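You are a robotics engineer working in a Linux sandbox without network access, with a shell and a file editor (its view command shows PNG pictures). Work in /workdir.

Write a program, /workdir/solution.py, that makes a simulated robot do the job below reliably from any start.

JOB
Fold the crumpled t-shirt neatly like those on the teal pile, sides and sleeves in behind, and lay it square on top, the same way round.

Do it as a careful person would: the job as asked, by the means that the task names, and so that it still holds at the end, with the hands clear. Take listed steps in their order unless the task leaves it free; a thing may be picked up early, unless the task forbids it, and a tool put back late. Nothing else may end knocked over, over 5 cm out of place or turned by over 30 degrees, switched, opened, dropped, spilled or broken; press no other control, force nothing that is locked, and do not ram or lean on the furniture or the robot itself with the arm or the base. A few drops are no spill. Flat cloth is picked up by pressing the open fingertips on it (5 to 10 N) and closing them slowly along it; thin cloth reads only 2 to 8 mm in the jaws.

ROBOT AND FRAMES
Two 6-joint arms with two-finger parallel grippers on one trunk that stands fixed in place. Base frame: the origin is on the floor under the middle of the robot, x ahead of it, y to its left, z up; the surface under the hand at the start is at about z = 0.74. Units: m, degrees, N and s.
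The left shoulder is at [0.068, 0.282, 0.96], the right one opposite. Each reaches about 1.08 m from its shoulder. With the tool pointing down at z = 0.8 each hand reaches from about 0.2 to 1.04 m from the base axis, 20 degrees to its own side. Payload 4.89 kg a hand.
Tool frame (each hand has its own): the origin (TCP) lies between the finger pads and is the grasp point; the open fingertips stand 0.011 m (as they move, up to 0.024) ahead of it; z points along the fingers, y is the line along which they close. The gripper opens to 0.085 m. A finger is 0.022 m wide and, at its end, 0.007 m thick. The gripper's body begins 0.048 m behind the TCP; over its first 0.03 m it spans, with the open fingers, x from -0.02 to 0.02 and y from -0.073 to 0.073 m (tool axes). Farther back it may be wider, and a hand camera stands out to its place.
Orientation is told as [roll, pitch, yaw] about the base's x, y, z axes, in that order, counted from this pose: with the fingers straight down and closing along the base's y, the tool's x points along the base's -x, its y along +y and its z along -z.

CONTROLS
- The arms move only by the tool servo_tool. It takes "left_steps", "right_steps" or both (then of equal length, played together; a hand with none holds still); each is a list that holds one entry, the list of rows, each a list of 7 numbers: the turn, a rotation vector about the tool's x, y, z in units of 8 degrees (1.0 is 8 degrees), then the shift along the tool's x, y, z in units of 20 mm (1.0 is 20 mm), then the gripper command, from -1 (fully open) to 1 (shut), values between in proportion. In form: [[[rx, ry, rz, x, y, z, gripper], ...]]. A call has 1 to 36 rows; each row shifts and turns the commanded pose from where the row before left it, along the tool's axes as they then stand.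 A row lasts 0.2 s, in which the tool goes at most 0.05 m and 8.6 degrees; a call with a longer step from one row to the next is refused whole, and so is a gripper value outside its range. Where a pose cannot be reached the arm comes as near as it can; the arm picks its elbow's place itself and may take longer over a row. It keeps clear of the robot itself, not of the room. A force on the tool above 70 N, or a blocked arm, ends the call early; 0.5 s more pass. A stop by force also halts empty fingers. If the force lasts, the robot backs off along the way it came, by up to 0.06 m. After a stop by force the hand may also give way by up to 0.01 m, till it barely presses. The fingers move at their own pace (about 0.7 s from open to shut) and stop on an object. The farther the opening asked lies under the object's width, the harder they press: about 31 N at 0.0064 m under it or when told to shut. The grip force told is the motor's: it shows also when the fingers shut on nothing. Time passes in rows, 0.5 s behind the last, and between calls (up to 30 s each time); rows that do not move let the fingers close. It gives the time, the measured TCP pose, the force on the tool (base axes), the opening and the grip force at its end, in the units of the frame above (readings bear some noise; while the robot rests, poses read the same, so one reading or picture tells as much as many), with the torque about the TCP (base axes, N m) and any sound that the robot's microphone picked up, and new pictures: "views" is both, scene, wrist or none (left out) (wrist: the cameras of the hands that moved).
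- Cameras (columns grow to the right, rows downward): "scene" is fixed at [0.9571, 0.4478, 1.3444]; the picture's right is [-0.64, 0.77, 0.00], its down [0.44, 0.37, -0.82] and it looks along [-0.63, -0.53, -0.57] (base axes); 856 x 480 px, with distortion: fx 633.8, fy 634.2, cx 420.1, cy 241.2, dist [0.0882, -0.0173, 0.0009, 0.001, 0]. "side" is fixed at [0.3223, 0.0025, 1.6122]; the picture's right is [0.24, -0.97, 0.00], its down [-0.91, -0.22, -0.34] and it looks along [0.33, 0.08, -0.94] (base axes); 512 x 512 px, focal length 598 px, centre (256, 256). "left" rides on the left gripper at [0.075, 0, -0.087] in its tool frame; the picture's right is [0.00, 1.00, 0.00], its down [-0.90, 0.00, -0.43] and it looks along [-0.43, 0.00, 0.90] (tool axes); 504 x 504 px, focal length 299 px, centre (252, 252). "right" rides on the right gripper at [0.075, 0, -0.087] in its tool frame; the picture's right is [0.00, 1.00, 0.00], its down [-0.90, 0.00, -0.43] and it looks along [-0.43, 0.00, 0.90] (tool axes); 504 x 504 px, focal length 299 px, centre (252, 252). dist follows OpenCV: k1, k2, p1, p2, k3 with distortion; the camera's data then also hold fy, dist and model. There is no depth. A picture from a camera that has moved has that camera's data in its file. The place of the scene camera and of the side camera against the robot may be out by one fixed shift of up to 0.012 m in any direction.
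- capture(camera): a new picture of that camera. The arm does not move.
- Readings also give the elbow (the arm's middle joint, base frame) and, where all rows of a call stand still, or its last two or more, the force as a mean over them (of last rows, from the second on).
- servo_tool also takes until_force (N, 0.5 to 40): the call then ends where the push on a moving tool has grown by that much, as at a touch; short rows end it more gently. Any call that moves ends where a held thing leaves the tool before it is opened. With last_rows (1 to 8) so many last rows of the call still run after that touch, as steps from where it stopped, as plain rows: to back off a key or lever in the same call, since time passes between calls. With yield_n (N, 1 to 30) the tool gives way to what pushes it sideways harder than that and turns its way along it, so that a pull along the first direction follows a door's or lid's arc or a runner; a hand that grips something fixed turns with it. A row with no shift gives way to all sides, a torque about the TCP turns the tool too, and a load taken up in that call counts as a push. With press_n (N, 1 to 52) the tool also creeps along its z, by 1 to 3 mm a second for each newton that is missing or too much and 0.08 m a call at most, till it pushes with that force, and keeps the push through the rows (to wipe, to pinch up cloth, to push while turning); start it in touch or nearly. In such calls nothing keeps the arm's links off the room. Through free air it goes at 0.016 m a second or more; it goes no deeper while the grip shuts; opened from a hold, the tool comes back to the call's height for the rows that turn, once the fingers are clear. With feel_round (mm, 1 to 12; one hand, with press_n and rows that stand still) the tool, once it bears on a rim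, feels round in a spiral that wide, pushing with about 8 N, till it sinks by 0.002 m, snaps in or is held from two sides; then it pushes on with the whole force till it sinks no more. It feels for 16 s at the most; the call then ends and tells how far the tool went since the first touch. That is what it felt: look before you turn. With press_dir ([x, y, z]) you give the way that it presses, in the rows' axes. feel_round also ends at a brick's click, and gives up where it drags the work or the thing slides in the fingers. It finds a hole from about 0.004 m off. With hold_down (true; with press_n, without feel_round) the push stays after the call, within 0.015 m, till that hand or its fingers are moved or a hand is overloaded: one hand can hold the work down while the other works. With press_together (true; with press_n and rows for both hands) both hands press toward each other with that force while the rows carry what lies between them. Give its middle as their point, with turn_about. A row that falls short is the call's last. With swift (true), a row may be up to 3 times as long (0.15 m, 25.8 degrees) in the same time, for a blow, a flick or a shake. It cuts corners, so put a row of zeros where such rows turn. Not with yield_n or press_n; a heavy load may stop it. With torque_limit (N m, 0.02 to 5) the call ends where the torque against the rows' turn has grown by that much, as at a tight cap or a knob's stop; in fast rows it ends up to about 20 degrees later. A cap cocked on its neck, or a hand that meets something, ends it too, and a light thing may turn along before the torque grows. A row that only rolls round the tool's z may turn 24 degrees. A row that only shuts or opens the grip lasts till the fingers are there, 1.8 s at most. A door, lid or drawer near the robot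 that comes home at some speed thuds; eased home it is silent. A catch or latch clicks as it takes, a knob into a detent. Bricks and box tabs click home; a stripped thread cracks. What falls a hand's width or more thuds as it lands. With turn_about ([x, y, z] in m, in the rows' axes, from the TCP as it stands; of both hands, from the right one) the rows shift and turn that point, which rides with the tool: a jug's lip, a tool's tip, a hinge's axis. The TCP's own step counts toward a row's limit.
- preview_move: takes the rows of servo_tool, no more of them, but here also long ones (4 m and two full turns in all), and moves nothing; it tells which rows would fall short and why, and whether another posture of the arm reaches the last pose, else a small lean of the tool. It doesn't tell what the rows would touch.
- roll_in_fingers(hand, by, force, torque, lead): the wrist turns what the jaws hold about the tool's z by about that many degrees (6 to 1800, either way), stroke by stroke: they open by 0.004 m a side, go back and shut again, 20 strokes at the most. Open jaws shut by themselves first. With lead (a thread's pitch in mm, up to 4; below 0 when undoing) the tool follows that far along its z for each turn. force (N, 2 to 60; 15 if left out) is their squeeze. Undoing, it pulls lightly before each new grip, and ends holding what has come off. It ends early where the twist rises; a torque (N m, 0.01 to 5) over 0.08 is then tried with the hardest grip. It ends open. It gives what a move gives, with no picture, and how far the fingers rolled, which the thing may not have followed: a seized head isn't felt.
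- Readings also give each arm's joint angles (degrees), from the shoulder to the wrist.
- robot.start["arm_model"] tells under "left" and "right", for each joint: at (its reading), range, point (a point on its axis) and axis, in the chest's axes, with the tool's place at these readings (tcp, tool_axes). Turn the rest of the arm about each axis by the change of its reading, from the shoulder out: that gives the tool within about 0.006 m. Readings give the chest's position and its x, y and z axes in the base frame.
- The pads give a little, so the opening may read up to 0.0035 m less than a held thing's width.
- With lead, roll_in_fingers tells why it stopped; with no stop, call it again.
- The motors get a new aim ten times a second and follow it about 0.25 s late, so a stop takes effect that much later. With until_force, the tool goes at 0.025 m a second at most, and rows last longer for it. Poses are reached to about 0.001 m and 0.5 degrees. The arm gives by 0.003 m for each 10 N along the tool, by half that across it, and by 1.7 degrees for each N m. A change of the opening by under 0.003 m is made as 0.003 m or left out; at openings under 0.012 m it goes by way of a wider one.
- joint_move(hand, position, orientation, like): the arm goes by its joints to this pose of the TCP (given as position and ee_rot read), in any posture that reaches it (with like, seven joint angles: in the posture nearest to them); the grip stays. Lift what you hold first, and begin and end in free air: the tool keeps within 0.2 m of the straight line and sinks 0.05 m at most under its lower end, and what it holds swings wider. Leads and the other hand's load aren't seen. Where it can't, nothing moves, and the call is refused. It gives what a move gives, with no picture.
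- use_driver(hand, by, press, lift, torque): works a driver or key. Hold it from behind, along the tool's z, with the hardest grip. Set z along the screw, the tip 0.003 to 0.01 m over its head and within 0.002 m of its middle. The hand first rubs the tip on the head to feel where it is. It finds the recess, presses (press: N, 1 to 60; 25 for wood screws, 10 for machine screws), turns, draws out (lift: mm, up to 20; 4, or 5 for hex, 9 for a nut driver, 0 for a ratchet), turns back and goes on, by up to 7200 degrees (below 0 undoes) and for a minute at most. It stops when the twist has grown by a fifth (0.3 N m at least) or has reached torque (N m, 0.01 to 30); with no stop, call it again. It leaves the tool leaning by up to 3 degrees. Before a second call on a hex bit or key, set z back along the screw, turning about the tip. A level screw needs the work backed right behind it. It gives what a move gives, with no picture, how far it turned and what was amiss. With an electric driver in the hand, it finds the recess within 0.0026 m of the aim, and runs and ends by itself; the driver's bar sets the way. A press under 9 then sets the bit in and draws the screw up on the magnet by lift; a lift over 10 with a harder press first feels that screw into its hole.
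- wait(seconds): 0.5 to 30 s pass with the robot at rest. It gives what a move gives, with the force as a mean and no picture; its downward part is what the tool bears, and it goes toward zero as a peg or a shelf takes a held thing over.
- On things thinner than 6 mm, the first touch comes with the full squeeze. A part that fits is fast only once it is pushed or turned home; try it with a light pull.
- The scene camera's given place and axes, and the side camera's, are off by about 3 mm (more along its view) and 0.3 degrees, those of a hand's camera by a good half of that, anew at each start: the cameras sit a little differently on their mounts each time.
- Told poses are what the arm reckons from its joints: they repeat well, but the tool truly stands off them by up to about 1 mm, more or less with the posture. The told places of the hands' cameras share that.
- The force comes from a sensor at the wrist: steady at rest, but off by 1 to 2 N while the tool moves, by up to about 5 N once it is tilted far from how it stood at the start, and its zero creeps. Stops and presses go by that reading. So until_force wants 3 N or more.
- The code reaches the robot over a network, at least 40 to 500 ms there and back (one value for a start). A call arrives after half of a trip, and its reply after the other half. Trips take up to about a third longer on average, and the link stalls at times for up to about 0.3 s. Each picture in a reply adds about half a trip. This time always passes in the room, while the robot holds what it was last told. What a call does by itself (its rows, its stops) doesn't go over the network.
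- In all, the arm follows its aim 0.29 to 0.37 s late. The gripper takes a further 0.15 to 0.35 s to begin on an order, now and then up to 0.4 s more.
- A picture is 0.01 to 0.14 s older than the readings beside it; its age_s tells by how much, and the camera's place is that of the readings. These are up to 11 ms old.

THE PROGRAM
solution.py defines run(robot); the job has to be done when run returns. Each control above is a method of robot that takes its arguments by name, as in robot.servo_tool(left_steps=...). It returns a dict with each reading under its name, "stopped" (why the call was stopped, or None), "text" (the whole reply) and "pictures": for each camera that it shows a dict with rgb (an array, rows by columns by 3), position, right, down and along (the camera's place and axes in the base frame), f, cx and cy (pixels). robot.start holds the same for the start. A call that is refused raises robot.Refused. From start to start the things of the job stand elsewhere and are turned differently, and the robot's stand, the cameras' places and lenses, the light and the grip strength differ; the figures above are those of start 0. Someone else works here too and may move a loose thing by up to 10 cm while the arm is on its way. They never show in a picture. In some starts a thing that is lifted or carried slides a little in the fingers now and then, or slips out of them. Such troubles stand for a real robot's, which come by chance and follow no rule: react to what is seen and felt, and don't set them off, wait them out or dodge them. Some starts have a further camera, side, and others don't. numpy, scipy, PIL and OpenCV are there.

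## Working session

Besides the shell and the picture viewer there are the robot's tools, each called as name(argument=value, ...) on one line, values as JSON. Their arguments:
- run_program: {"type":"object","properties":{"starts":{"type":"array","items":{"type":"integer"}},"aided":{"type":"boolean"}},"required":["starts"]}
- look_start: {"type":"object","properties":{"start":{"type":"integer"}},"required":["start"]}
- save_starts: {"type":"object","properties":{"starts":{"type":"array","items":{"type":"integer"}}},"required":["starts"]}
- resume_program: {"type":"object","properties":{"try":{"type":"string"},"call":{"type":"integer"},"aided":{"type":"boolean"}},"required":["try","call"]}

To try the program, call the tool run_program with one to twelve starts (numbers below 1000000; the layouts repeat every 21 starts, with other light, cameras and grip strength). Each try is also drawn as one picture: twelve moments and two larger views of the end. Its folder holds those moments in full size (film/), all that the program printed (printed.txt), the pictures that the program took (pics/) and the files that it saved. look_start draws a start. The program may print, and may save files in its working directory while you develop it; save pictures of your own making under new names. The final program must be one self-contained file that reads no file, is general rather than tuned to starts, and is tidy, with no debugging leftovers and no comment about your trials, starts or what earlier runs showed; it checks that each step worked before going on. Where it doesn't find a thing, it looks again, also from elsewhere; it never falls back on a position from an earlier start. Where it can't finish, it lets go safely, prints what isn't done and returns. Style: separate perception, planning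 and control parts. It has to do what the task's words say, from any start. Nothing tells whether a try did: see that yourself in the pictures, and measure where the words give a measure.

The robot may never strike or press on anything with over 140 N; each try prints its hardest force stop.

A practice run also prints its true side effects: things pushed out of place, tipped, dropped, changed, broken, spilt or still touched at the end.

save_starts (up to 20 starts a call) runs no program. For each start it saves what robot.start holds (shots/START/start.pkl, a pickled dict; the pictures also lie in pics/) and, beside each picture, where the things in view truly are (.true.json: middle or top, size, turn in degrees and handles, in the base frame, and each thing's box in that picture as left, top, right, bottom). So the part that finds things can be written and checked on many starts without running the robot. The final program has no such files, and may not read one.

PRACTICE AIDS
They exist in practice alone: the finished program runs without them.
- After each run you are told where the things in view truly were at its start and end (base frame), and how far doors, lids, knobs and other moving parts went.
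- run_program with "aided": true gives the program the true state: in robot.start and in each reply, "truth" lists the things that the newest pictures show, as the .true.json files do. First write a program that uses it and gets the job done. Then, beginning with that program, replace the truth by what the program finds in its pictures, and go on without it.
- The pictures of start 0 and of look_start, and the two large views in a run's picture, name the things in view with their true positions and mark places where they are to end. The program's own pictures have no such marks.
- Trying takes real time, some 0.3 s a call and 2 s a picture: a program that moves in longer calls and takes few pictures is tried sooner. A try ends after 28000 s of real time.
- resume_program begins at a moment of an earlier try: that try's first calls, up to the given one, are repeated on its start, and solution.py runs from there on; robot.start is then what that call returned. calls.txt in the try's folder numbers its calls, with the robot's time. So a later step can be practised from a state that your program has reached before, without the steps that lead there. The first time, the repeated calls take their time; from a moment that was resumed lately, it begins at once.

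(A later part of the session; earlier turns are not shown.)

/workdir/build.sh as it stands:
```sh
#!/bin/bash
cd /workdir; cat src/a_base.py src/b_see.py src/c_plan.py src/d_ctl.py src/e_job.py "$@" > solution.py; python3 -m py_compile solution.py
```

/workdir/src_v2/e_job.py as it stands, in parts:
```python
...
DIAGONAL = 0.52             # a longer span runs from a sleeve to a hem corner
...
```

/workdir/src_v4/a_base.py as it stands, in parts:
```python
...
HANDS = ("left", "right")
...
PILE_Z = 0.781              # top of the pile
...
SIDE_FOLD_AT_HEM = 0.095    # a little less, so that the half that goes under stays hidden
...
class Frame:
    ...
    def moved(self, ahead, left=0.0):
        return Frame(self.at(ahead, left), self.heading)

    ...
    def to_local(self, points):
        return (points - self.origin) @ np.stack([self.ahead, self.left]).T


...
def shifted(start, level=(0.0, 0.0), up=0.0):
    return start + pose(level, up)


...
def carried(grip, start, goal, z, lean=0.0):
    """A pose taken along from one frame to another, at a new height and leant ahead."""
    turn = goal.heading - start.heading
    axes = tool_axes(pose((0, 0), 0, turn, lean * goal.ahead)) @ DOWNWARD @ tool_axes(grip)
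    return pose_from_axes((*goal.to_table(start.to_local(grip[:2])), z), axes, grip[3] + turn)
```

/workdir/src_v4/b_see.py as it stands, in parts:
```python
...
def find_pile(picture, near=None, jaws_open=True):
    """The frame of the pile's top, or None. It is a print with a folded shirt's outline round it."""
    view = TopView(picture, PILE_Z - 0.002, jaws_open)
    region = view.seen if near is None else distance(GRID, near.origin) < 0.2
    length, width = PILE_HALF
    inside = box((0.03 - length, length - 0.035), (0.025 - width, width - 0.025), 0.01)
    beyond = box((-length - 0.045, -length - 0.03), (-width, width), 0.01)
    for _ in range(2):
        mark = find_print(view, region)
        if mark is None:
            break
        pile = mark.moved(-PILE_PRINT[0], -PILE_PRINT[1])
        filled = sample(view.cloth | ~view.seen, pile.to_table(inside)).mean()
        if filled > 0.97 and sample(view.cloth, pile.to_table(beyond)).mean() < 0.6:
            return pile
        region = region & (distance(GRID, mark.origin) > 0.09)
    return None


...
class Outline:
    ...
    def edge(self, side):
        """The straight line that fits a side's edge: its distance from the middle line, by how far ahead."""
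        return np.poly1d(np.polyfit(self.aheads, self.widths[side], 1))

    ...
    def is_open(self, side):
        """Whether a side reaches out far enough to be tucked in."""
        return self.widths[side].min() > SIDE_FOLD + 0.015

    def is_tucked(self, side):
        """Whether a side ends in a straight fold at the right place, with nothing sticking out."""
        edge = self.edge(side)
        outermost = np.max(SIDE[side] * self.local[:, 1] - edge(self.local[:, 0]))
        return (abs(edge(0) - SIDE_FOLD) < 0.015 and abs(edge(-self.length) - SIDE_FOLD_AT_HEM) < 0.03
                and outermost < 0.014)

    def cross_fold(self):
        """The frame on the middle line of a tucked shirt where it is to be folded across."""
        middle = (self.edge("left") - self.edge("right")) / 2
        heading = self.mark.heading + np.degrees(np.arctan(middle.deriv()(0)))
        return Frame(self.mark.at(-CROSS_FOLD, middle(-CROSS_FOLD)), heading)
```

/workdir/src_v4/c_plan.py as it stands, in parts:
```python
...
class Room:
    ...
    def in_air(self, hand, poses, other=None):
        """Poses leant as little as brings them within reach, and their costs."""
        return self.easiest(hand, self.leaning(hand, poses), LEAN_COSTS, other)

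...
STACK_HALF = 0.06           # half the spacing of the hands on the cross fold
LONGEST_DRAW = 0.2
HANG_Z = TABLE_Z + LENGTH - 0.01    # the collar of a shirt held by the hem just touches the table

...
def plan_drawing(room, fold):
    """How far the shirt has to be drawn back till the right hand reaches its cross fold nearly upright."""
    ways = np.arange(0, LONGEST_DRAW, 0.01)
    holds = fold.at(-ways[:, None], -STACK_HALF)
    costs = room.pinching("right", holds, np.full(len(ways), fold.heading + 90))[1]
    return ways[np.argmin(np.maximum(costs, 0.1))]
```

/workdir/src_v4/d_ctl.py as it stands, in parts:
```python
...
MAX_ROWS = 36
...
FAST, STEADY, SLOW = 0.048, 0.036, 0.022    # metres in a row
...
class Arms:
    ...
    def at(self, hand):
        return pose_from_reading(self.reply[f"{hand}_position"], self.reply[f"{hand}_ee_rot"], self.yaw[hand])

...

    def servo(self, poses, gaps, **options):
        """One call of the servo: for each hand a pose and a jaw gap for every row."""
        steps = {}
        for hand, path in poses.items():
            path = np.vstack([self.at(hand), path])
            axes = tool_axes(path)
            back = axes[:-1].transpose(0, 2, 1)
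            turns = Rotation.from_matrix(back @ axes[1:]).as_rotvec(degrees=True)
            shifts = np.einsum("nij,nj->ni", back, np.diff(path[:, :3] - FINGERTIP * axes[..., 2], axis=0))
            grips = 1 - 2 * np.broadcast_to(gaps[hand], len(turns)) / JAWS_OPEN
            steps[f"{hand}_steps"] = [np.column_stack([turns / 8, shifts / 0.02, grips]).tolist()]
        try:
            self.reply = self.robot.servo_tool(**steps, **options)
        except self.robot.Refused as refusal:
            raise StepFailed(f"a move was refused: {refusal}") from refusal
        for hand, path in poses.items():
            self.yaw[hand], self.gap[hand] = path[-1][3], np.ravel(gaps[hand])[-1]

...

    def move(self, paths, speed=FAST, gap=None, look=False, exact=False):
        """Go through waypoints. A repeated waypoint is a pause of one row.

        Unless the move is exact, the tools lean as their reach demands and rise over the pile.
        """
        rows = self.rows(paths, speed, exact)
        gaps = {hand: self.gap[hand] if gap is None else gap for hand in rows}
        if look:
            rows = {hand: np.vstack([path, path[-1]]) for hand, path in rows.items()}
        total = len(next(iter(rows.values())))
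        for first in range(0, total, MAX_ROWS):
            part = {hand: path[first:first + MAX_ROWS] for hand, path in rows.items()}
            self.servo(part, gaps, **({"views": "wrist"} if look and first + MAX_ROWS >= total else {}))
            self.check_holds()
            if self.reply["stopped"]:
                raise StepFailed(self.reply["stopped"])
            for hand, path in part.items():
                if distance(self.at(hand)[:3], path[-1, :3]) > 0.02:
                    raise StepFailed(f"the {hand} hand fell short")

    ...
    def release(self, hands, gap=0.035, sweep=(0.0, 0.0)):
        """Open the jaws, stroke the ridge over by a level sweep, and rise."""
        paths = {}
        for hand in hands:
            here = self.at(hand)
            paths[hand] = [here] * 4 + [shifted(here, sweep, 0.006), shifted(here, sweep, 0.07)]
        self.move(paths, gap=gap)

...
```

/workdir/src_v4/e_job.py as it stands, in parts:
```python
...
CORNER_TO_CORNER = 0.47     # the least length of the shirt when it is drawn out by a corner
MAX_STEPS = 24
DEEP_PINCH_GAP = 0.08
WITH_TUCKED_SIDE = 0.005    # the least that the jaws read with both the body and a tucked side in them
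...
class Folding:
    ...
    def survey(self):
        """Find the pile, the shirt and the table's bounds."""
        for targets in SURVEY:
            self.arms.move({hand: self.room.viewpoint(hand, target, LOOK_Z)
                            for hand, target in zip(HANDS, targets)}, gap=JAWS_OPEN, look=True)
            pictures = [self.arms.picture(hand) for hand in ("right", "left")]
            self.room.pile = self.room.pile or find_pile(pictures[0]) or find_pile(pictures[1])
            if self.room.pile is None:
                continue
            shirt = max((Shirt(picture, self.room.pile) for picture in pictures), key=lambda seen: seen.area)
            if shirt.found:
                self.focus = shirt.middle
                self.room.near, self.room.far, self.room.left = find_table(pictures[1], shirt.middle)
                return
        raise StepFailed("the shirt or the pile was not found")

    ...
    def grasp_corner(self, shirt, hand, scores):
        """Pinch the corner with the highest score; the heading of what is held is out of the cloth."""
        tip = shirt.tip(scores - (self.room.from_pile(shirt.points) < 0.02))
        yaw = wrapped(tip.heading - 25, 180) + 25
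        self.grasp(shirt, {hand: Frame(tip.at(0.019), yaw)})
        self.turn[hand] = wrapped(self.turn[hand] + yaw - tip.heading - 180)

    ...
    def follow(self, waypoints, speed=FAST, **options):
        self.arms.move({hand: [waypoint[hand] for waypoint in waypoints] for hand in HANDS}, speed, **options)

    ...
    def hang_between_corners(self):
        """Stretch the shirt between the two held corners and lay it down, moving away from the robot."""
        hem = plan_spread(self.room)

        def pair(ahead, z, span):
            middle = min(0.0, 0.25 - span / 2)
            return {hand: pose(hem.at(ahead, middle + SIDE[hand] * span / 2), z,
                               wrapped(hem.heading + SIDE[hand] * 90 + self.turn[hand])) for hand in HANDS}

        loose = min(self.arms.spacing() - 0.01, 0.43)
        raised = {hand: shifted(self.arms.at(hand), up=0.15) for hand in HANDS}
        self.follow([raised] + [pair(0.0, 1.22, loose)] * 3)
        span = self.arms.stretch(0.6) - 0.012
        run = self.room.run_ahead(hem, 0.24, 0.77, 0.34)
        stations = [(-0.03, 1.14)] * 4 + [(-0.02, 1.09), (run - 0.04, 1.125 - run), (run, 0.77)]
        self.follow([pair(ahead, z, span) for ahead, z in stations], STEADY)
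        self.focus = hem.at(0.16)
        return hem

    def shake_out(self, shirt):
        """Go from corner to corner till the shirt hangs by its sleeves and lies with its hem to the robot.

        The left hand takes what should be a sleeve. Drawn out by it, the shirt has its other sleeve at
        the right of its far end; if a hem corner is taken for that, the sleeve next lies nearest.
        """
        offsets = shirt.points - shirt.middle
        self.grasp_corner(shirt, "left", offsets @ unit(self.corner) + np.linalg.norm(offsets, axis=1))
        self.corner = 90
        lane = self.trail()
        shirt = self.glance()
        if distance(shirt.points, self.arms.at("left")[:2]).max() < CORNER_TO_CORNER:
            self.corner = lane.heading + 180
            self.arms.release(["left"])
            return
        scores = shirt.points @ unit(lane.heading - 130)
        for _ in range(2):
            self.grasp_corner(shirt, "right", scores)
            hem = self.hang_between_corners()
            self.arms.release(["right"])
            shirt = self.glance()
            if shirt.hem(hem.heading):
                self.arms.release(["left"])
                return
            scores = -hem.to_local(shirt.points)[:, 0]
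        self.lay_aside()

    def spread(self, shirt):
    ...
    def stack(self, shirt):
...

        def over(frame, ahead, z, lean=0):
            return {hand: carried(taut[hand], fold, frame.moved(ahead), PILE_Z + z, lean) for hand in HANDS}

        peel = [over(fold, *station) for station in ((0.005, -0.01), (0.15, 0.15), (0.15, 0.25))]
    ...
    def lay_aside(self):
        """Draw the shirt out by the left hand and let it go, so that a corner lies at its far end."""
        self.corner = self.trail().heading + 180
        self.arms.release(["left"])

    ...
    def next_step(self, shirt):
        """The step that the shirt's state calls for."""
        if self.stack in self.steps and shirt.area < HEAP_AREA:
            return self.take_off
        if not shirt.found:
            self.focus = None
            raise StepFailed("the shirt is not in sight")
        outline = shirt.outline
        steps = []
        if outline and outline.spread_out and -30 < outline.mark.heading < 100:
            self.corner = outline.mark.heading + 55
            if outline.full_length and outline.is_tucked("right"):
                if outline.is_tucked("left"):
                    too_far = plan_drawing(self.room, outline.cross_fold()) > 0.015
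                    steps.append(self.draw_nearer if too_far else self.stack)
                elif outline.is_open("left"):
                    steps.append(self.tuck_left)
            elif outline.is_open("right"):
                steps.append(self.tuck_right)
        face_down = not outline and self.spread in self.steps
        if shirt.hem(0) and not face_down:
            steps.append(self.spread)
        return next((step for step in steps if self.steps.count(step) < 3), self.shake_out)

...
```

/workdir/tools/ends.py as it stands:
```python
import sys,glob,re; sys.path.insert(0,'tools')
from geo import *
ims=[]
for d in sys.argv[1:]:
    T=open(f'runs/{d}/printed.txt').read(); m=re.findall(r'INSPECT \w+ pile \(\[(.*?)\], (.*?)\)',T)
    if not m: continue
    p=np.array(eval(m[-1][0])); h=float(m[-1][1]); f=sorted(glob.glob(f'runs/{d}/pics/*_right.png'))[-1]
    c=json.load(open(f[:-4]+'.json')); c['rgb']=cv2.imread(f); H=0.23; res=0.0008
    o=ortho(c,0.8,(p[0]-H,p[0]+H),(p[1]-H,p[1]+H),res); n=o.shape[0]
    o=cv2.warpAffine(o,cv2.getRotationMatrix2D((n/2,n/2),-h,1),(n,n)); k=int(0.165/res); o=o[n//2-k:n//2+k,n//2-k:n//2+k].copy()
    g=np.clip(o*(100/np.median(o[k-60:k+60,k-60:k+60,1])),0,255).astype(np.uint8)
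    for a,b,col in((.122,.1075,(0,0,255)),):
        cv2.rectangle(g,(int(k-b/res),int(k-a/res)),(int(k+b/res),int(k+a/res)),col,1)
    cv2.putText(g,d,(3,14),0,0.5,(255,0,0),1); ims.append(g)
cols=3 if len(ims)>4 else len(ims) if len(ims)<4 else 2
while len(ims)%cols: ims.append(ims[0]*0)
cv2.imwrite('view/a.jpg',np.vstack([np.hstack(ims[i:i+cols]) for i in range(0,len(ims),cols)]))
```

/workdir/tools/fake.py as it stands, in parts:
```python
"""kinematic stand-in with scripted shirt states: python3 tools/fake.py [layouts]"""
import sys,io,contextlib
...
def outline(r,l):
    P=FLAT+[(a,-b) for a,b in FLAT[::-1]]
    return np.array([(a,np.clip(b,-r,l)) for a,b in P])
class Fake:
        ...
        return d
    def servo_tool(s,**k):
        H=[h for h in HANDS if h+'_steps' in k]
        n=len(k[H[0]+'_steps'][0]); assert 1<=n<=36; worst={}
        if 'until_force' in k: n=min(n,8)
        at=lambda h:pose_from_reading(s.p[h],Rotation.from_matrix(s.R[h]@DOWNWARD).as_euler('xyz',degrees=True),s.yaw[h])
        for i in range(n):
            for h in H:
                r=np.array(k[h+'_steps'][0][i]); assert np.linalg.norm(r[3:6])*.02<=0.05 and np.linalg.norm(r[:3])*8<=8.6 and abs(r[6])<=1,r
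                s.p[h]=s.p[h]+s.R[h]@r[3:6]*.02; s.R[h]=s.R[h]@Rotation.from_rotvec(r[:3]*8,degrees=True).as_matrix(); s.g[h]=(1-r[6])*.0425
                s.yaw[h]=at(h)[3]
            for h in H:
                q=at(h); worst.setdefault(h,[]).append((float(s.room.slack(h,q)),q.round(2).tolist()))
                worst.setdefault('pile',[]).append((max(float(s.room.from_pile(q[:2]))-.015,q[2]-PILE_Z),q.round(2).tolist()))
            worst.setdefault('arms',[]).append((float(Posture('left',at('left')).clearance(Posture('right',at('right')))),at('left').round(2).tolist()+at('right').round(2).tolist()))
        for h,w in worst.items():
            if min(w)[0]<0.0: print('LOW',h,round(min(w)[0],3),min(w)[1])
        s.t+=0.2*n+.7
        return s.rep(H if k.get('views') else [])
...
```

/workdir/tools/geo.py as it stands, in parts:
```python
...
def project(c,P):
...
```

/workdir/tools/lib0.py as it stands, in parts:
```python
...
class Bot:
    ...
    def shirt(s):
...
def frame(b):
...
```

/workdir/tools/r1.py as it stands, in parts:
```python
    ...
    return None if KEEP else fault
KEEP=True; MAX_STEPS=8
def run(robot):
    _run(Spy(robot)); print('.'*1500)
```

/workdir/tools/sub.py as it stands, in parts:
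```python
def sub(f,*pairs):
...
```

```bash
cd /workdir && cat tools/sub.py && python3 - <<'E'
import sys; sys.path.insert(0,'tools')
from sub import sub
sub('src/b_see.py',
'''abs(edge(-self.length) - SIDE_FOLD_AT_HEM) < 0.03
                and outermost < 0.014)
''','''abs(edge(-self.length) - SIDE_FOLD_AT_HEM) < 0.045
                and outermost < 0.014)

    def is_strip(self):
        """Whether both sides are tucked in and run side by side down to the hem."""
        width = sum(map(self.hem_width, HANDS))
        return all(map(self.is_tucked, HANDS)) and abs(width - 2 * SIDE_FOLD_AT_HEM) < 0.027
''')
sub('src/c_plan.py',
'''    return ways[np.argmin(np.maximum(costs, 0.1))]
''','''    return ways[np.argmin(np.maximum(costs, 0.1))]


def plan_laying(room, grips, fold):
    """Paths that lay a shirt held at its cross fold on the pile, the best first.

    The hands lean back towards the end, as far as there is room, to bring the fold down flat.
    """
    plans = []
    for lean in (40, 30, 20, 10, 0):
        stations = [(0.13, 0.24, 0), (0.126, 0.205, 0.2 * lean), (-0.06, 0.04, 0.9 * lean), (-0.09, 0.02, lean)]
        paths = {hand: [carried(grip, fold, room.pile.moved(ahead), PILE_Z + z, tilt) for ahead, z, tilt in stations]
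                 for hand, grip in grips.items()}
        ends = {hand: shifted(path[-1], -STROKE * room.pile.ahead) for hand, path in paths.items()}
        right, right_cost = room.in_air("right", ends["right"], ends["left"])
        _, left_cost = room.in_air("left", ends["left"], right)
        plans.append((min(right_cost, 30) + left_cost - lean / 200, paths))
    return [paths for _, paths in sorted(plans, key=lambda plan: plan[0])]

''',
'''LONGEST_DRAW = 0.2
''','''STROKE = 0.03               # how far the opened fingers stroke over the cross fold
LONGEST_DRAW = 0.2
''')
sub('src/d_ctl.py',
'''    def servo(self, poses, gaps, **options):
        """One call of the servo: for each hand a pose and a jaw gap for every row."""
        steps = {}
''','''    def steps(self, poses, gaps):
        """The servo's arguments for these poses and jaw gaps, one of each for every row and hand."""
        steps = {}
''',
'''        try:
            self.reply = self.robot.servo_tool(**steps, **options)
''','''        return steps

    def servo(self, poses, gaps, **options):
        try:
            self.reply = self.robot.servo_tool(**self.steps(poses, gaps), **options)
''',
'''    def move(self, paths, speed=FAST''','''    def reaches(self, paths):
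        """Whether the robot's own preview finds a short move within reach."""
        rows = {hand: path[-MAX_ROWS:] for hand, path in self.rows(paths, FAST, exact=False).items()}
        try:
            return "fall short" not in self.robot.preview_move(**self.steps(rows, self.gap))["text"]
        except self.robot.Refused:
            return False

    def move(self, paths, speed=FAST''')
sub('src/e_job.py',
'''        def over(frame, ahead, z, lean=0):
            return {hand: carried(taut[hand], fold, frame.moved(ahead), PILE_Z + z, lean) for hand in HANDS}
''','''        def over(frame, ahead, z):
            return {hand: carried(taut[hand], fold, frame.moved(ahead), PILE_Z + z) for hand in HANDS}
''',
'''        pile = self.room.pile
        stations = [(0.13, 0.24, 0), (0.126, 0.205, 8), (-0.06, 0.04, 36), (-0.09, 0.02, 40)]
        self.follow([over(pile, *station) for station in stations], SLOW)
        self.arms.release(HANDS, 0.022, -0.03 * pile.ahead)
''','''        layings = plan_laying(self.room, taut, fold)
        self.arms.move(next(filter(self.arms.reaches, layings), layings[0]), SLOW)
        with suppress(StepFailed):
            self.arms.release(HANDS, 0.022, -STROKE * self.room.pile.ahead)
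''',
'''            if outline.full_length and outline.is_tucked("right"):
                if outline.is_tucked("left"):
                    too_far = plan_drawing(self.room, outline.cross_fold()) > 0.015
                    steps.append(self.draw_nearer if too_far else self.stack)
                elif outline.is_open("left"):
                    steps.append(self.tuck_left)
            elif outline.is_open("right"):
''','''            if outline.full_length and outline.is_strip():
                too_far = plan_drawing(self.room, outline.cross_fold()) > 0.015
                steps.append(self.draw_nearer if too_far else self.stack)
            elif outline.full_length and outline.is_tucked("right") and outline.is_open("left"):
                steps.append(self.tuck_left)
            elif outline.is_open("right"):
''',
'''        self.focus = hem.at(0.16)
        return hem
''','''        self.focus = hem.at(0.16)
        return hem, span
''',
'''        the right of its far end; if a hem corner is taken for that, the sleeve next lies nearest.
        """''','''        the right of its far end. Laid down by a diagonal, it has the free sleeve nearest to the robot,
        on the side of the hand that holds the hem corner.
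        """''',
'''        for _ in range(2):
            self.grasp_corner(shirt, "right", scores)
            hem = self.hang_between_corners()
''','''        for _ in range(4):
            self.grasp_corner(shirt, "right", scores)
            hem, span = self.hang_between_corners()
''',
'''            scores = -hem.to_local(shirt.points)[:, 0]
        self.lay_aside()
''','''            offsets = hem.to_local(shirt.points) - hem.to_local(self.arms.at("left")[:2])
            scores, nearness = np.linalg.norm(offsets, axis=1), -offsets[:, 0]
            if span > DIAGONAL and offsets[nearness.argmax(), 1] < -span / 2:
                scores = nearness
            elif span > DIAGONAL:
                self.arms.release(["left"])
                self.grasp_corner(shirt, "left", nearness)
        self.lay_aside()
''',
'''MAX_STEPS = 24
''','''DIAGONAL = 0.54             # hands farther apart hold a sleeve and the opposite hem corner
MAX_STEPS = 24
''')
s=open('tools/fake.py').read()
s=s.replace("    def servo_tool(s,**k):","    def preview_move(s,**k): return {'text':'every row is in reach'}\n    def servo_tool(s,**k):")
open('tools/fake.py','w').write(s)
E
./build.sh src/z_dev.py tools/r1.py; python3 tools/fake.py -v 2 9 11 15 19 7 5 0 18 | grep -E "layout|stack t|stack/rel|LOW|did not" | cut -c1-200
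```

```text
def sub(f,*pairs):
    s=open(f).read()
    for a,b in zip(pairs[::2],pairs[1::2]):
        assert s.count(a)==1,(f,a,s.count(a)); s=s.replace(a,b)
    open(f,'w').write(s)
== layout 2 t 140
[44] work/stack t=129.2 real=21 l [0.599, -0.254, 1.061] [2, -6, -70] F0 g7.0 | r [0.644, -0.374, 1.061] [0, 0, 110] F0 g7.0 
[46] work/stack t=133.3 real=21 l [0.394, -0.331, 0.826] [0, 0, -70] F0 g7.0 | r [0.434, -0.449, 0.826] [-6, 2, 110] F0 g7.0 
[47] work/stack/release t=135.4 real=21 l [0.366, -0.341, 0.896] [0, 0, -70] F0 g22.0 | r [0.404, -0.459, 0.895] [-11, 5, 110] F0 g22.0 
== layout 9 t 139
[44] work/stack t=128.2 real=21 l [0.569, -0.109, 1.061] [0, 0, -59] F0 g7.0 | r [0.634, -0.217, 1.061] [0, 0, 121] F0 g7.0 
[46] work/stack t=132.3 real=21 l [0.377, -0.224, 0.826] [10, 0, -59] F0 g7.0 | r [0.439, -0.333, 0.825] [-16, 2, 121] F0 g7.0 
[47] work/stack/release t=134.4 real=21 l [0.351, -0.24, 0.896] [10, 0, -59] F0 g22.0 | r [0.413, -0.348, 0.895] [-16, 2, 121] F0 g22.0 
== layout 11 t 139
[44] work/stack t=129.0 real=23 l [0.626, -0.222, 1.061] [3, -5, -74] F0 g7.0 | r [0.662, -0.345, 1.061] [0, 0, 106] F0 g7.0 
[46] work/stack t=133.1 real=23 l [0.412, -0.286, 0.826] [10, 0, -74] F0 g7.0 | r [0.447, -0.406, 0.825] [-10, 0, 106] F0 g7.0 
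[47] work/stack/release t=135.2 real=23 l [0.383, -0.294, 0.896] [10, 0, -74] F0 g22.0 | r [0.415, -0.415, 0.895] [-16, 2, 106] F0 g22.0 
== layout 15 t 139
[44] work/stack t=129.2 real=21 l [0.617, -0.237, 1.061] [5, -4, -99] F0 g7.0 | r [0.599, -0.364, 1.061] [0, 0, 81] F0 g7.0 
[46] work/stack t=133.3 real=21 l [0.393, -0.204, 0.825] [20, 0, -99] F0 g7.0 | r [0.376, -0.327, 0.825] [-15, 2, 81] F0 g7.0 
[47] work/stack/release t=135.4 real=21 l [0.363, -0.199, 0.895] [20, 0, -99] F0 g22.0 | r [0.348, -0.322, 0.895] [-9, 5, 81] F0 g22.0 
== layout 19 t 140
[44] work/stack t=130.0 real=20 l [0.711, -0.271, 1.059] [14, -20, -84] F0 g7.0 | r [0.738, -0.403, 1.061] [0, 0, 99] F0 g7.0 
[46] work/stack t=134.1 real=20 l [0.488, -0.315, 0.823] [30, 0, -81] F0 g7.0 | r [0.508, -0.439, 0.823] [-30, 0, 99] F0 g7.0 
[47] work/stack/release t=136.2 real=20 l [0.459, -0.319, 0.893] [30, 0, -81] F0 g22.0 | r [0.478, -0.444, 0.893] [-30, 0, 99] F0 g22.0 
== layout 7 t 142
[44] work/stack t=130.8 real=22 l [0.814, -0.26, 1.054] [25, -35, -81] F0 g7.0 | r [0.862, -0.392, 1.061] [0, 0, 107] F0 g7.0 
[46] work/stack t=135.1 real=22 l [0.6, -0.34, 0.82] [40, 0, -73] F0 g7.0 | r [0.635, -0.46, 0.818] [-46, 2, 106] F0 g7.0 
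[47] work/stack/release t=137.2 real=22 l [0.571, -0.349, 0.89] [40, 0, -73] F0 g22.0 | r [0.606, -0.469, 0.888] [-46, 2, 106] F0 g22.0 
== layout 5 t 143
[44] work/stack t=132.0 real=20 l [0.764, -0.362, 1.05] [46, -31, -112] F0 g7.0 | r [0.76, -0.501, 1.061] [0, 0, 82] F0 g7.0 
[46] work/stack t=136.3 real=21 l [0.544, -0.344, 0.82] [40, 0, -98] F0 g7.0 | r [0.527, -0.469, 0.82] [-40, 0, 82] F0 g7.0 
[47] work/stack/release t=138.4 real=21 l [0.514, -0.34, 0.89] [40, 0, -98] F0 g22.0 | r [0.497, -0.464, 0.89] [-40, 0, 82] F0 g22.0 
== layout 0 t 138
[44] work/stack t=128.4 real=21 l [0.706, -0.137, 1.061] [4, -4, -82] F0 g7.0 | r [0.725, -0.263, 1.061] [0, 0, 98] F0 g7.0 
[46] work/stack t=132.5 real=21 l [0.474, -0.172, 0.82] [40, 0, -82] F0 g7.0 | r [0.491, -0.296, 0.82] [-40, 0, 98] F0 g7.0 
[47] work/stack/release t=134.6 real=21 l [0.444, -0.176, 0.89] [40, 0, -82] F0 g22.0 | r [0.464, -0.3, 0.892] [-34, 1, 98] F0 g22.0 
== layout 18 t 141
[44] work/stack t=131.0 real=20 l [0.765, -0.3, 1.055] [31, -30, -96] F0 g7.0 | r [0.781, -0.438, 1.061] [0, 0, 92] F0 g7.0 
[46] work/stack t=135.1 real=21 l [0.541, -0.321, 0.82] [40, 0, -88] F0 g7.0 | r [0.546, -0.446, 0.82] [-40, 0, 92] F0 g7.0 
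[47] work/stack/release t=137.2 real=21 l [0.511, -0.322, 0.89] [40, 0, -88] F0 g22.0 | r [0.516, -0.448, 0.89] [-40, 0, 92] F0 g22.0 
```

```bash
cd /workdir && sed -i 's/KEEP=True; MAX_STEPS=8/KEEP=False; MAX_STEPS=13/' tools/r1.py && ./build.sh src/z_dev.py tools/r1.py && sed -i "s/print('.'\*1500)/print('.'*1350)/" tools/r1.py
```

```text
(no output)
```

run_program(starts=[2,9,15,7,5,11])

```text
start 2: the program ran to its end; ended at 337 s after 118 calls; force stops 0; side effects: none; picture: runs/027_start2/film.png
truly, at the start (base frame, m): teal t-shirt middle [0.518, 0.02, 0.766], its own corners (two of the hem, then the upper outer ends) [[0.463, -0.004, 0.746], [0.489, 0.044, 0.742], [0.528, -0.013, 0.741], [0.515, 0.166, 0.747]], the middle of its top edge [0.557, 0.059, 0.742], 21% lying open; folded teal t-shirt middle [0.505, -0.364, 0.771], turned -70.0 degrees; folded teal t-shirt middle [0.514, -0.353, 0.75], turned -72.0 degrees
truly, at the end (base frame, m): teal t-shirt middle [0.507, -0.367, 0.794], its own corners (two of the hem, then the upper outer ends) [[0.594, -0.298, 0.789], [0.627, -0.385, 0.787], [0.539, -0.329, 0.789], [0.573, -0.399, 0.804]], the middle of its top edge [0.625, -0.333, 0.779], 29% lying open; folded teal t-shirt middle [0.505, -0.364, 0.771], turned -70.0 degrees; folded teal t-shirt middle [0.514, -0.353, 0.75], turned -72.0 degrees
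 [0.73, 0.3, 1.306] [0, -6, 0] F2 g85.2 | r [0.688, -0.101, 1.304] [0, -9, 0] F1 g84.8 
[113] work/look/look/survey t=328.3 real=1123 l [0.524, 0.2, 1.305] [0, 10, 0] F1 g85.2 | r [0.524, -0.35, 1.305] [0, 10, 0] F1 g84.8 
A step did not work: the shirt or the pile was not found.
[114] work/put_down/let_go t=329.6 real=1123 l [0.524, 0.2, 1.304] [0, 10, 0] F1 g85.2 | r [0.525, -0.35, 1.305] [0, 10, 0] F1 g84.8 
[115] work/put_down/let_go t=332.5 real=1125 l [0.524, 0.2, 1.304] [0, 10, 0] F1 g40.0 | r [0.525, -0.35, 1.305] [0, 10, 0] F1 g40.0 
[116] work/put_down/let_go t=334.6 real=1126 l [0.48, 0.36, 1.126] [0, 0, 0] F2 g40.0 | r [0.525, -0.35, 1.305] [0, 10, 0] F2 g40.0 
[117] work/put_down/let_go t=336.2 real=1127 l [0.48, 0.36, 1.126] [0, 0, 0] F2 g40.0 | r [0.48, -0.36, 1.125] [0, 0, 0] F1 g40.0 
[118] work/put_down/let_go t=337.3 real=1128 l [0.48, 0.36, 1.125] [0, 0, 0] F2 g40.0 | r [0.48, -0.36, 1.125] [0, 0, 0] F1 g40.0 
Not done: the t-shirt does not lie folded on the pile.
.........................................................................................................................................................................................................................................................................................................................................................................................................................................................................................................................................................................................................................................................................................................................................................................................................................................................................................................................................................................................................................................................................................................................................................................................................................................................................................................................................................................................................................................................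...................................................................................................

start 9: the program ran to its end; ended at 206 s after 48 calls; force stops 0; side effects: none; picture: runs/027_start9/film.png
truly, at the start (base frame, m): teal t-shirt middle [0.542, 0.132, 0.766], its own corners (two of the hem, then the upper outer ends) [[0.487, 0.108, 0.746], [0.513, 0.155, 0.742], [0.552, 0.099, 0.741], [0.538, 0.278, 0.747]], the middle of its top edge [0.581, 0.171, 0.742], 20% lying open; folded teal t-shirt middle [0.488, -0.232, 0.771], turned -59.0 degrees; folded teal t-shirt middle [0.493, -0.224, 0.75], turned -62.0 degrees
truly, at the end (base frame, m): teal t-shirt middle [0.484, -0.234, 0.796], its own corners (two of the hem, then the upper outer ends) [[0.53, -0.148, 0.795], [0.593, -0.225, 0.794], [0.502, -0.186, 0.805], [0.558, -0.239, 0.794]], the middle of its top edge [0.591, -0.173, 0.782], 28% lying open; folded teal t-shirt middle [0.488, -0.232, 0.771], turned -59.0 degrees; folded teal t-shirt middle [0.493, -0.224, 0.75], turned -62.0 degrees
0, 0, 121] F1 g80.5 
[43] work/stack/grasp/pinch/press t=186.5 real=951 l [0.62, 0.207, 0.769] [0, 0, -59] F6 g8.0 | r [0.683, 0.104, 0.77] [-1, 0, 121] F6 g7.3 
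[44] work/stack t=192.9 real=1002 l [0.571, -0.112, 1.058] [0, 0, -59] F1 g7.7 | r [0.632, -0.219, 1.059] [0, 0, 121] F1 g7.3 
HOVER None
HOVER None
[46] work/stack t=198.4 real=1038 l [0.376, -0.226, 0.826] [10, 0, -59] F2 g7.7 | r [0.436, -0.333, 0.825] [-16, 2, 120] F1 g7.3 
[47] work/stack/release t=201.2 real=1057 l [0.35, -0.241, 0.895] [10, 0, -59] F1 g21.7 | r [0.41, -0.349, 0.895] [-16, 2, 120] F2 g22.0 
[48] work/stack/inspect t=205.9 real=1060 l [0.481, 0.36, 1.125] [0, 0, 0] F1 g85.1 | r [0.562, -0.231, 1.174] [0, 10, 0] F1 g85.1 
INSPECT True pile ([0.488, -0.232], 30.5) print ([0.019, -0.004], np.float64(-2.0)) extent [-0.12  -0.106] [0.124 0.105] None
WIDTHS [(0.092, -0.093, 0.186), (0.096, -0.094, 0.19), (0.099, -0.1, 0.199), (0.105, -0.106, 0.211), (0.102, -0.106, 0.208)]
The t-shirt lies folded on the pile.
............................................................................................................................................................................................................................................................................................................................................................................................................................................................................................................................................................................................................................................................................................................................................................................................................................................................................................................................................................................................................................................................................................................................................................................................................................................................................................................................................................................................................................................................................................................................................................

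start 15: the program ran to its end; ended at 201 s after 48 calls; force stops 0; side effects: none; picture: runs/027_start15/film.png
truly, at the start (base frame, m): teal t-shirt middle [0.495, -0.041, 0.766], its own corners (two of the hem, then the upper outer ends) [[0.443, -0.071, 0.746], [0.463, -0.021, 0.742], [0.508, -0.073, 0.741], [0.476, 0.104, 0.747]], the middle of its top edge [0.53, 0.001, 0.742], 20% lying open; folded teal t-shirt middle [0.482, -0.278, 0.771], turned -99.0 degrees; folded teal t-shirt middle [0.491, -0.283, 0.75], turned -102.0 degrees
truly, at the end (base frame, m): teal t-shirt middle [0.478, -0.279, 0.795], its own corners (two of the hem, then the upper outer ends) [[0.592, -0.24, 0.788], [0.57, -0.344, 0.793], [0.53, -0.269, 0.788], [0.522, -0.317, 0.796]], the middle of its top edge [0.595, -0.293, 0.783], 29% lying open; folded teal t-shirt middle [0.482, -0.278, 0.771], turned -99.0 degrees; folded teal t-shirt middle [0.491, -0.283, 0.75], turned -102.0 degrees
8] [0, 0, 118] F1 g80.1 
[43] work/stack/grasp/pinch/press t=182.5 real=966 l [0.634, 0.11, 0.768] [0, 0, -62] F6 g8.1 | r [0.69, 0.005, 0.769] [0, 0, 118] F7 g8.1 
[44] work/stack t=189.2 real=1017 l [0.617, -0.237, 1.057] [4, -4, -99] F0 g7.3 | r [0.601, -0.363, 1.058] [0, 0, 81] F2 g7.3 
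HOVER None
HOVER None
[46] work/stack t=194.5 real=1054 l [0.396, -0.202, 0.824] [20, 0, -99] F1 g7.3 | r [0.378, -0.326, 0.825] [-15, 2, 81] F1 g7.3 
[47] work/stack/release t=197.2 real=1070 l [0.366, -0.197, 0.894] [20, 0, -99] F1 g22.4 | r [0.35, -0.321, 0.895] [-9, 5, 80] F1 g22.4 
[48] work/stack/inspect t=201.1 real=1074 l [0.481, 0.36, 1.124] [0, 0, 0] F1 g85.1 | r [0.556, -0.279, 1.175] [0, 10, 0] F1 g85.1 
INSPECT True pile ([0.482, -0.281], -9.0) print ([0.015, -0.004], np.float64(-1.5)) extent [-0.121 -0.113] [0.115 0.11 ] None
WIDTHS [(0.093, -0.098, 0.191), (0.096, -0.104, 0.2), (0.101, -0.109, 0.21), (0.109, -0.111, 0.22), (0.107, -0.113, 0.221)]
The t-shirt lies folded on the pile.
............................................................................................................................................................................................................................................................................................................................................................................................................................................................................................................................................................................................................................................................................................................................................................................................................................................................................................................................................................................................................................................................................................................................................................................................................................................................................................................................................................................................................................................................................................................................................................

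start 7: the program ran to its end; ended at 211 s after 48 calls; force stops 0; side effects: none; picture: runs/027_start7/film.png
truly, at the start (base frame, m): teal t-shirt middle [0.694, -0.043, 0.766], its own corners (two of the hem, then the upper outer ends) [[0.634, -0.042, 0.746], [0.677, -0.01, 0.742], [0.69, -0.077, 0.741], [0.751, 0.092, 0.747]], the middle of its top edge [0.746, -0.024, 0.742], 21% lying open; folded teal t-shirt middle [0.72, -0.367, 0.771], turned -73.0 degrees; folded teal t-shirt middle [0.73, -0.354, 0.75], turned -75.0 degrees
truly, at the end (base frame, m): teal t-shirt middle [0.719, -0.366, 0.795], its own corners (two of the hem, then the upper outer ends) [[0.807, -0.272, 0.796], [0.823, -0.382, 0.797], [0.784, -0.35, 0.792], [0.774, -0.364, 0.795]], the middle of its top edge [0.83, -0.325, 0.794], 30% lying open; folded teal t-shirt middle [0.72, -0.367, 0.771], turned -73.0 degrees; folded teal t-shirt middle [0.73, -0.354, 0.75], turned -75.0 degrees
0, 123] F1 g80.0 
[43] work/stack/grasp/pinch/press t=192.8 real=1030 l [0.68, 0.11, 0.769] [0, 0, -57] F7 g7.2 | r [0.746, 0.01, 0.768] [-1, 0, 123] F6 g6.8 
[44] work/stack t=199.2 real=1077 l [0.815, -0.257, 1.049] [24, -35, -80] F1 g6.8 | r [0.864, -0.388, 1.059] [0, 0, 107] F2 g6.4 
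HOVER None
HOVER None
[46] work/stack t=204.2 real=1112 l [0.604, -0.335, 0.82] [40, 0, -73] F0 g6.8 | r [0.639, -0.457, 0.821] [-40, 0, 107] F2 g6.4 
[47] work/stack/release t=206.8 real=1126 l [0.575, -0.344, 0.889] [40, 0, -73] F1 g22.0 | r [0.607, -0.465, 0.889] [-46, 2, 106] F4 g22.4 
[48] work/stack/inspect t=211.2 real=1130 l [0.48, 0.36, 1.126] [0, 0, 0] F0 g85.2 | r [0.774, -0.366, 1.175] [0, 8, 0] F1 g85.2 
INSPECT True pile ([0.722, -0.366], 17.0) print ([0.008, -0.007], np.float64(-0.5)) extent [-0.119 -0.117] [0.123 0.115] None
WIDTHS [(0.093, -0.096, 0.19), (0.103, -0.103, 0.206), (0.112, -0.114, 0.226), (0.115, -0.117, 0.232), (0.114, -0.115, 0.23)]
The t-shirt lies folded on the pile.
............................................................................................................................................................................................................................................................................................................................................................................................................................................................................................................................................................................................................................................................................................................................................................................................................................................................................................................................................................................................................................................................................................................................................................................................................................................................................................................................................................................................................................................................................................................................................................

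start 5: the program ran to its end; ended at 186 s after 48 calls; force stops 0; side effects: none; picture: runs/027_start5/film.png
truly, at the start (base frame, m): teal t-shirt middle [0.613, -0.003, 0.766], its own corners (two of the hem, then the upper outer ends) [[0.568, -0.043, 0.746], [0.578, 0.01, 0.742], [0.633, -0.032, 0.741], [0.565, 0.135, 0.747]], the middle of its top edge [0.639, 0.046, 0.742], 21% lying open; folded teal t-shirt middle [0.637, -0.415, 0.771], turned -98.0 degrees; folded teal t-shirt middle [0.646, -0.419, 0.75], turned -100.0 degrees
truly, at the end (base frame, m): teal t-shirt middle [0.636, -0.419, 0.794], its own corners (two of the hem, then the upper outer ends) [[0.748, -0.392, 0.792], [0.738, -0.503, 0.788], [0.684, -0.415, 0.793], [0.677, -0.456, 0.795]], the middle of its top edge [0.756, -0.431, 0.783], 29% lying open; folded teal t-shirt middle [0.637, -0.415, 0.771], turned -98.0 degrees; folded teal t-shirt middle [0.646, -0.419, 0.75], turned -100.0 degrees
, 0, 122] F1 g80.6 
[43] work/stack/grasp/pinch/press t=166.4 real=877 l [0.63, 0.116, 0.768] [0, 0, -59] F5 g7.6 | r [0.692, 0.014, 0.769] [0, 0, 122] F7 g7.6 
[44] work/stack t=173.8 real=972 l [0.764, -0.357, 1.048] [46, -31, -111] F5 g7.6 | r [0.763, -0.495, 1.059] [0, 0, 82] F4 g7.2 
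HOVER None
HOVER None
[46] work/stack t=178.8 real=1016 l [0.547, -0.336, 0.819] [40, 0, -98] F3 g7.6 | r [0.527, -0.462, 0.821] [-40, 0, 82] F2 g7.2 
[47] work/stack/release t=181.5 real=1033 l [0.518, -0.332, 0.888] [40, 0, -98] F2 g22.4 | r [0.496, -0.458, 0.891] [-40, 0, 82] F2 g22.0 
[48] work/stack/inspect t=186.0 real=1037 l [0.483, 0.36, 1.123] [0, 0, 0] F1 g85.1 | r [0.716, -0.414, 1.174] [0, 10, 0] F1 g85.1 
INSPECT True pile ([0.64, -0.415], -8.0) print ([0.011, -0.007], np.float64(-1.5)) extent [-0.114 -0.118] [0.125 0.105] None
WIDTHS [(0.098, -0.102, 0.201), (0.099, -0.105, 0.204), (0.1, -0.111, 0.21), (0.103, -0.115, 0.218), (0.103, -0.118, 0.221)]
The t-shirt lies folded on the pile.
............................................................................................................................................................................................................................................................................................................................................................................................................................................................................................................................................................................................................................................................................................................................................................................................................................................................................................................................................................................................................................................................................................................................................................................................................................................................................................................................................................................................................................................................................................................................................................

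start 11: the program ran to its end; ended at 193 s after 48 calls; force stops 0; side effects: none; picture: runs/027_start11/film.png
truly, at the start (base frame, m): teal t-shirt middle [0.415, 0.069, 0.766], its own corners (two of the hem, then the upper outer ends) [[0.363, 0.038, 0.746], [0.383, 0.088, 0.742], [0.429, 0.037, 0.741], [0.393, 0.213, 0.747]], the middle of its top edge [0.449, 0.112, 0.742], 20% lying open; folded teal t-shirt middle [0.517, -0.323, 0.771], turned -74.0 degrees; folded teal t-shirt middle [0.527, -0.31, 0.75], turned -77.0 degrees
truly, at the end (base frame, m): teal t-shirt middle [0.502, -0.332, 0.796], its own corners (two of the hem, then the upper outer ends) [[0.588, -0.277, 0.801], [0.617, -0.373, 0.803], [0.531, -0.331, 0.8], [0.536, -0.311, 0.789]], the middle of its top edge [0.617, -0.308, 0.784], 28% lying open; folded teal t-shirt middle [0.517, -0.323, 0.771], turned -74.0 degrees; folded teal t-shirt middle [0.527, -0.31, 0.75], turned -77.0 degrees
 122] F1 g80.4 
[43] work/stack/grasp/pinch/press t=174.3 real=1057 l [0.625, 0.104, 0.768] [0, 0, -58] F7 g8.4 | r [0.688, 0.003, 0.769] [0, 0, 122] F6 g8.0 
[44] work/stack t=180.7 real=1100 l [0.623, -0.228, 1.058] [2, -5, -75] F2 g8.0 | r [0.66, -0.351, 1.059] [0, 0, 105] F2 g8.0 
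HOVER None
HOVER None
[46] work/stack t=185.7 real=1131 l [0.408, -0.287, 0.826] [10, 0, -75] F3 g8.0 | r [0.441, -0.409, 0.826] [-10, 0, 105] F3 g8.0 
[47] work/stack/release t=188.3 real=1146 l [0.38, -0.295, 0.895] [10, 0, -75] F0 g22.0 | r [0.409, -0.417, 0.896] [-16, 1, 105] F1 g22.0 
[48] work/stack/inspect t=192.5 real=1150 l [0.479, 0.359, 1.127] [0, 0, 0] F0 g85.3 | r [0.59, -0.322, 1.174] [0, 10, 0] F1 g84.8 
INSPECT True pile ([0.516, -0.324], 15.0) print ([-0.002, -0.006], np.float64(-6.5)) extent [-0.133 -0.118] [0.109 0.102] None
WIDTHS [(0.1, -0.098, 0.199), (0.098, -0.105, 0.204), (0.098, -0.113, 0.211), (0.098, -0.118, 0.216), (0.094, -0.107, 0.201)]
The t-shirt lies folded on the pile.
............................................................................................................................................................................................................................................................................................................................................................................................................................................................................................................................................................................................................................................................................................................................................................................................................................................................................................................................................................................................................................................................................................................................................................................................................................................................................................................................................................................................................................................................................................................................................................
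```

```bash
cd /workdir; grep -v '^\[' runs/027_start2/printed.txt | cut -c1-230 | head -40; grep "stack" runs/027_start2/printed.txt | cut -c1-200; python3 tools/ends.py 027_start9 027_start15 027_start7 027_start5 027_start11; ls runs/027_start2/pics | grep png | sed -n '25,45p' | tr '\n' ' '
```

```text
ROOM 0.374 1.042 0.626
SHIRT area 0.034 whole True mark None hem None corners [[0.42, -0.054], [0.444, 0.112]] pile ([0.51, -0.363], 20.0)
STEP shake_out 
ROOM 0.374 1.042 0.626
SHIRT area 0.13 whole True mark None hem ([0.404, 0.067], 2.1) corners [[0.41, -0.1], [0.398, 0.234]] pile ([0.51, -0.363], 20.0)
STEP spread 
SHIRT area 0.164 whole True mark ([0.752, 0.072], 0.0) hem ([0.396, 0.077], -0.7) corners [[0.394, -0.084], [0.398, 0.238]] pile ([0.51, -0.363], 20.0)
  OUTLINE collar 0.120 length 0.360 spread True | left print 0.198 hem 0.164 min 0.170 out 0.009 tucked False | right print 0.192 hem 0.148 min 0.150 out 0.012 tucked False
STEP tuck_right 
PLAN ([0.454, -0.07], 30.0)
SHIRT area 0.133 whole True mark ([0.772, 0.11], 31.0) hem None corners [[0.5, -0.154], [0.378, 0.078]] pile ([0.51, -0.363], 20.0)
  OUTLINE collar 0.118 length 0.364 spread True | left print 0.212 hem 0.166 min 0.180 out 0.029 tucked False | right print 0.096 hem 0.089 min 0.089 out 0.001 tucked True
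STEP tuck_left 
SHIRT area 0.091 whole True mark ([0.764, 0.128], 31.5) hem None corners [[0.498, -0.142], [0.408, 0.02]] pile ([0.51, -0.363], 20.0)
  OUTLINE collar 0.113 length 0.366 spread True | left print 0.099 hem 0.100 min 0.097 out 0.002 tucked True | right print 0.092 hem 0.098 min 0.092 out 0.002 tucked True
STEP stack 
HOVER ([0.506, -0.361], 20.5)
HOVER None
INSPECT False pile ([0.51, -0.363], 20.0) print ([0.019, -0.005], np.float64(-5.0)) extent [-0.116 -0.119] [0.128 0.101] something sticks out
WIDTHS [(0.101, -0.095, 0.195), (0.096, -0.101, 0.197), (0.099, -0.106, 0.205), (0.1, -0.113, 0.213), (0.097, -0.118, 0.215)]
A step did not work: the shirt is on the pile, but something sticks out.
STEP take_off 
A step did not work: the left hand holds no cloth.
ROOM 0.374 1.042 0.626
A step did not work: the shirt is not in sight.
A step did not work: the shirt or the pile was not found.
A step did not work: the shirt or the pile was not found.
A step did not work: the shirt or the pile was not found.
A step did not work: the shirt or the pile was not found.
A step did not work: the shirt or the pile was not found.
A step did not work: the shirt or the pile was not found.
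Not done: the t-shirt does not lie folded on the pile.
......................................................................................................................................................................................................................................
STEP stack 
[41] work/stack/grasp t=164.8 real=842 l [0.624, 0.111, 0.867] [0, 0, -58] F1 g80.4 | r [0.689, 0.009, 0.868] [0, 0, 122] F1 g80.0 
[42] work/stack/grasp/pinch t=166.6 real=846 l [0.625, 0.111, 0.768] [0, 0, -58] F1 g80.4 | r [0.688, 0.008, 0.768] [0, 0, 122] F1 g80.0 
[43] work/stack/grasp/pinch/press t=171.5 real=884 l [0.624, 0.11, 0.768] [0, 0, -59] F6 g6.8 | r [0.688, 0.008, 0.769] [0, 0, 122] F6 g7.6 
[44] work/stack t=178.2 real=936 l [0.609, -0.256, 1.056] [4, -11, -70] F3 g6.4 | r [0.654, -0.378, 1.056] [0, 0, 110] F3 g7.2 
[46] work/stack t=183.5 real=980 l [0.401, -0.338, 0.825] [10, 0, -70] F3 g6.4 | r [0.438, -0.454, 0.825] [-21, 5, 109] F2 g7.2 
[47] work/stack/release t=186.4 real=1003 l [0.373, -0.347, 0.896] [10, 0, -70] F2 g22.4 | r [0.412, -0.47, 0.894] [-21, -8, 111] F1 g22.4 
[48] work/stack/inspect t=190.9 real=1007 l [0.48, 0.36, 1.123] [0, 0, 0] F1 g84.8 | r [0.584, -0.363, 1.174] [0, 10, 0] F1 g84.8 
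052_right.png 058_left.png 058_right.png 060_left.png 060_right.png 064_left.png 064_right.png 069_left.png 069_right.png 076_left.png 076_right.png 077_left.png 077_right.png 088_left.png 088_right.png 089_left.png 089_right.png 096_left.png 096_right.png 097_left.png 097_right.png 
```

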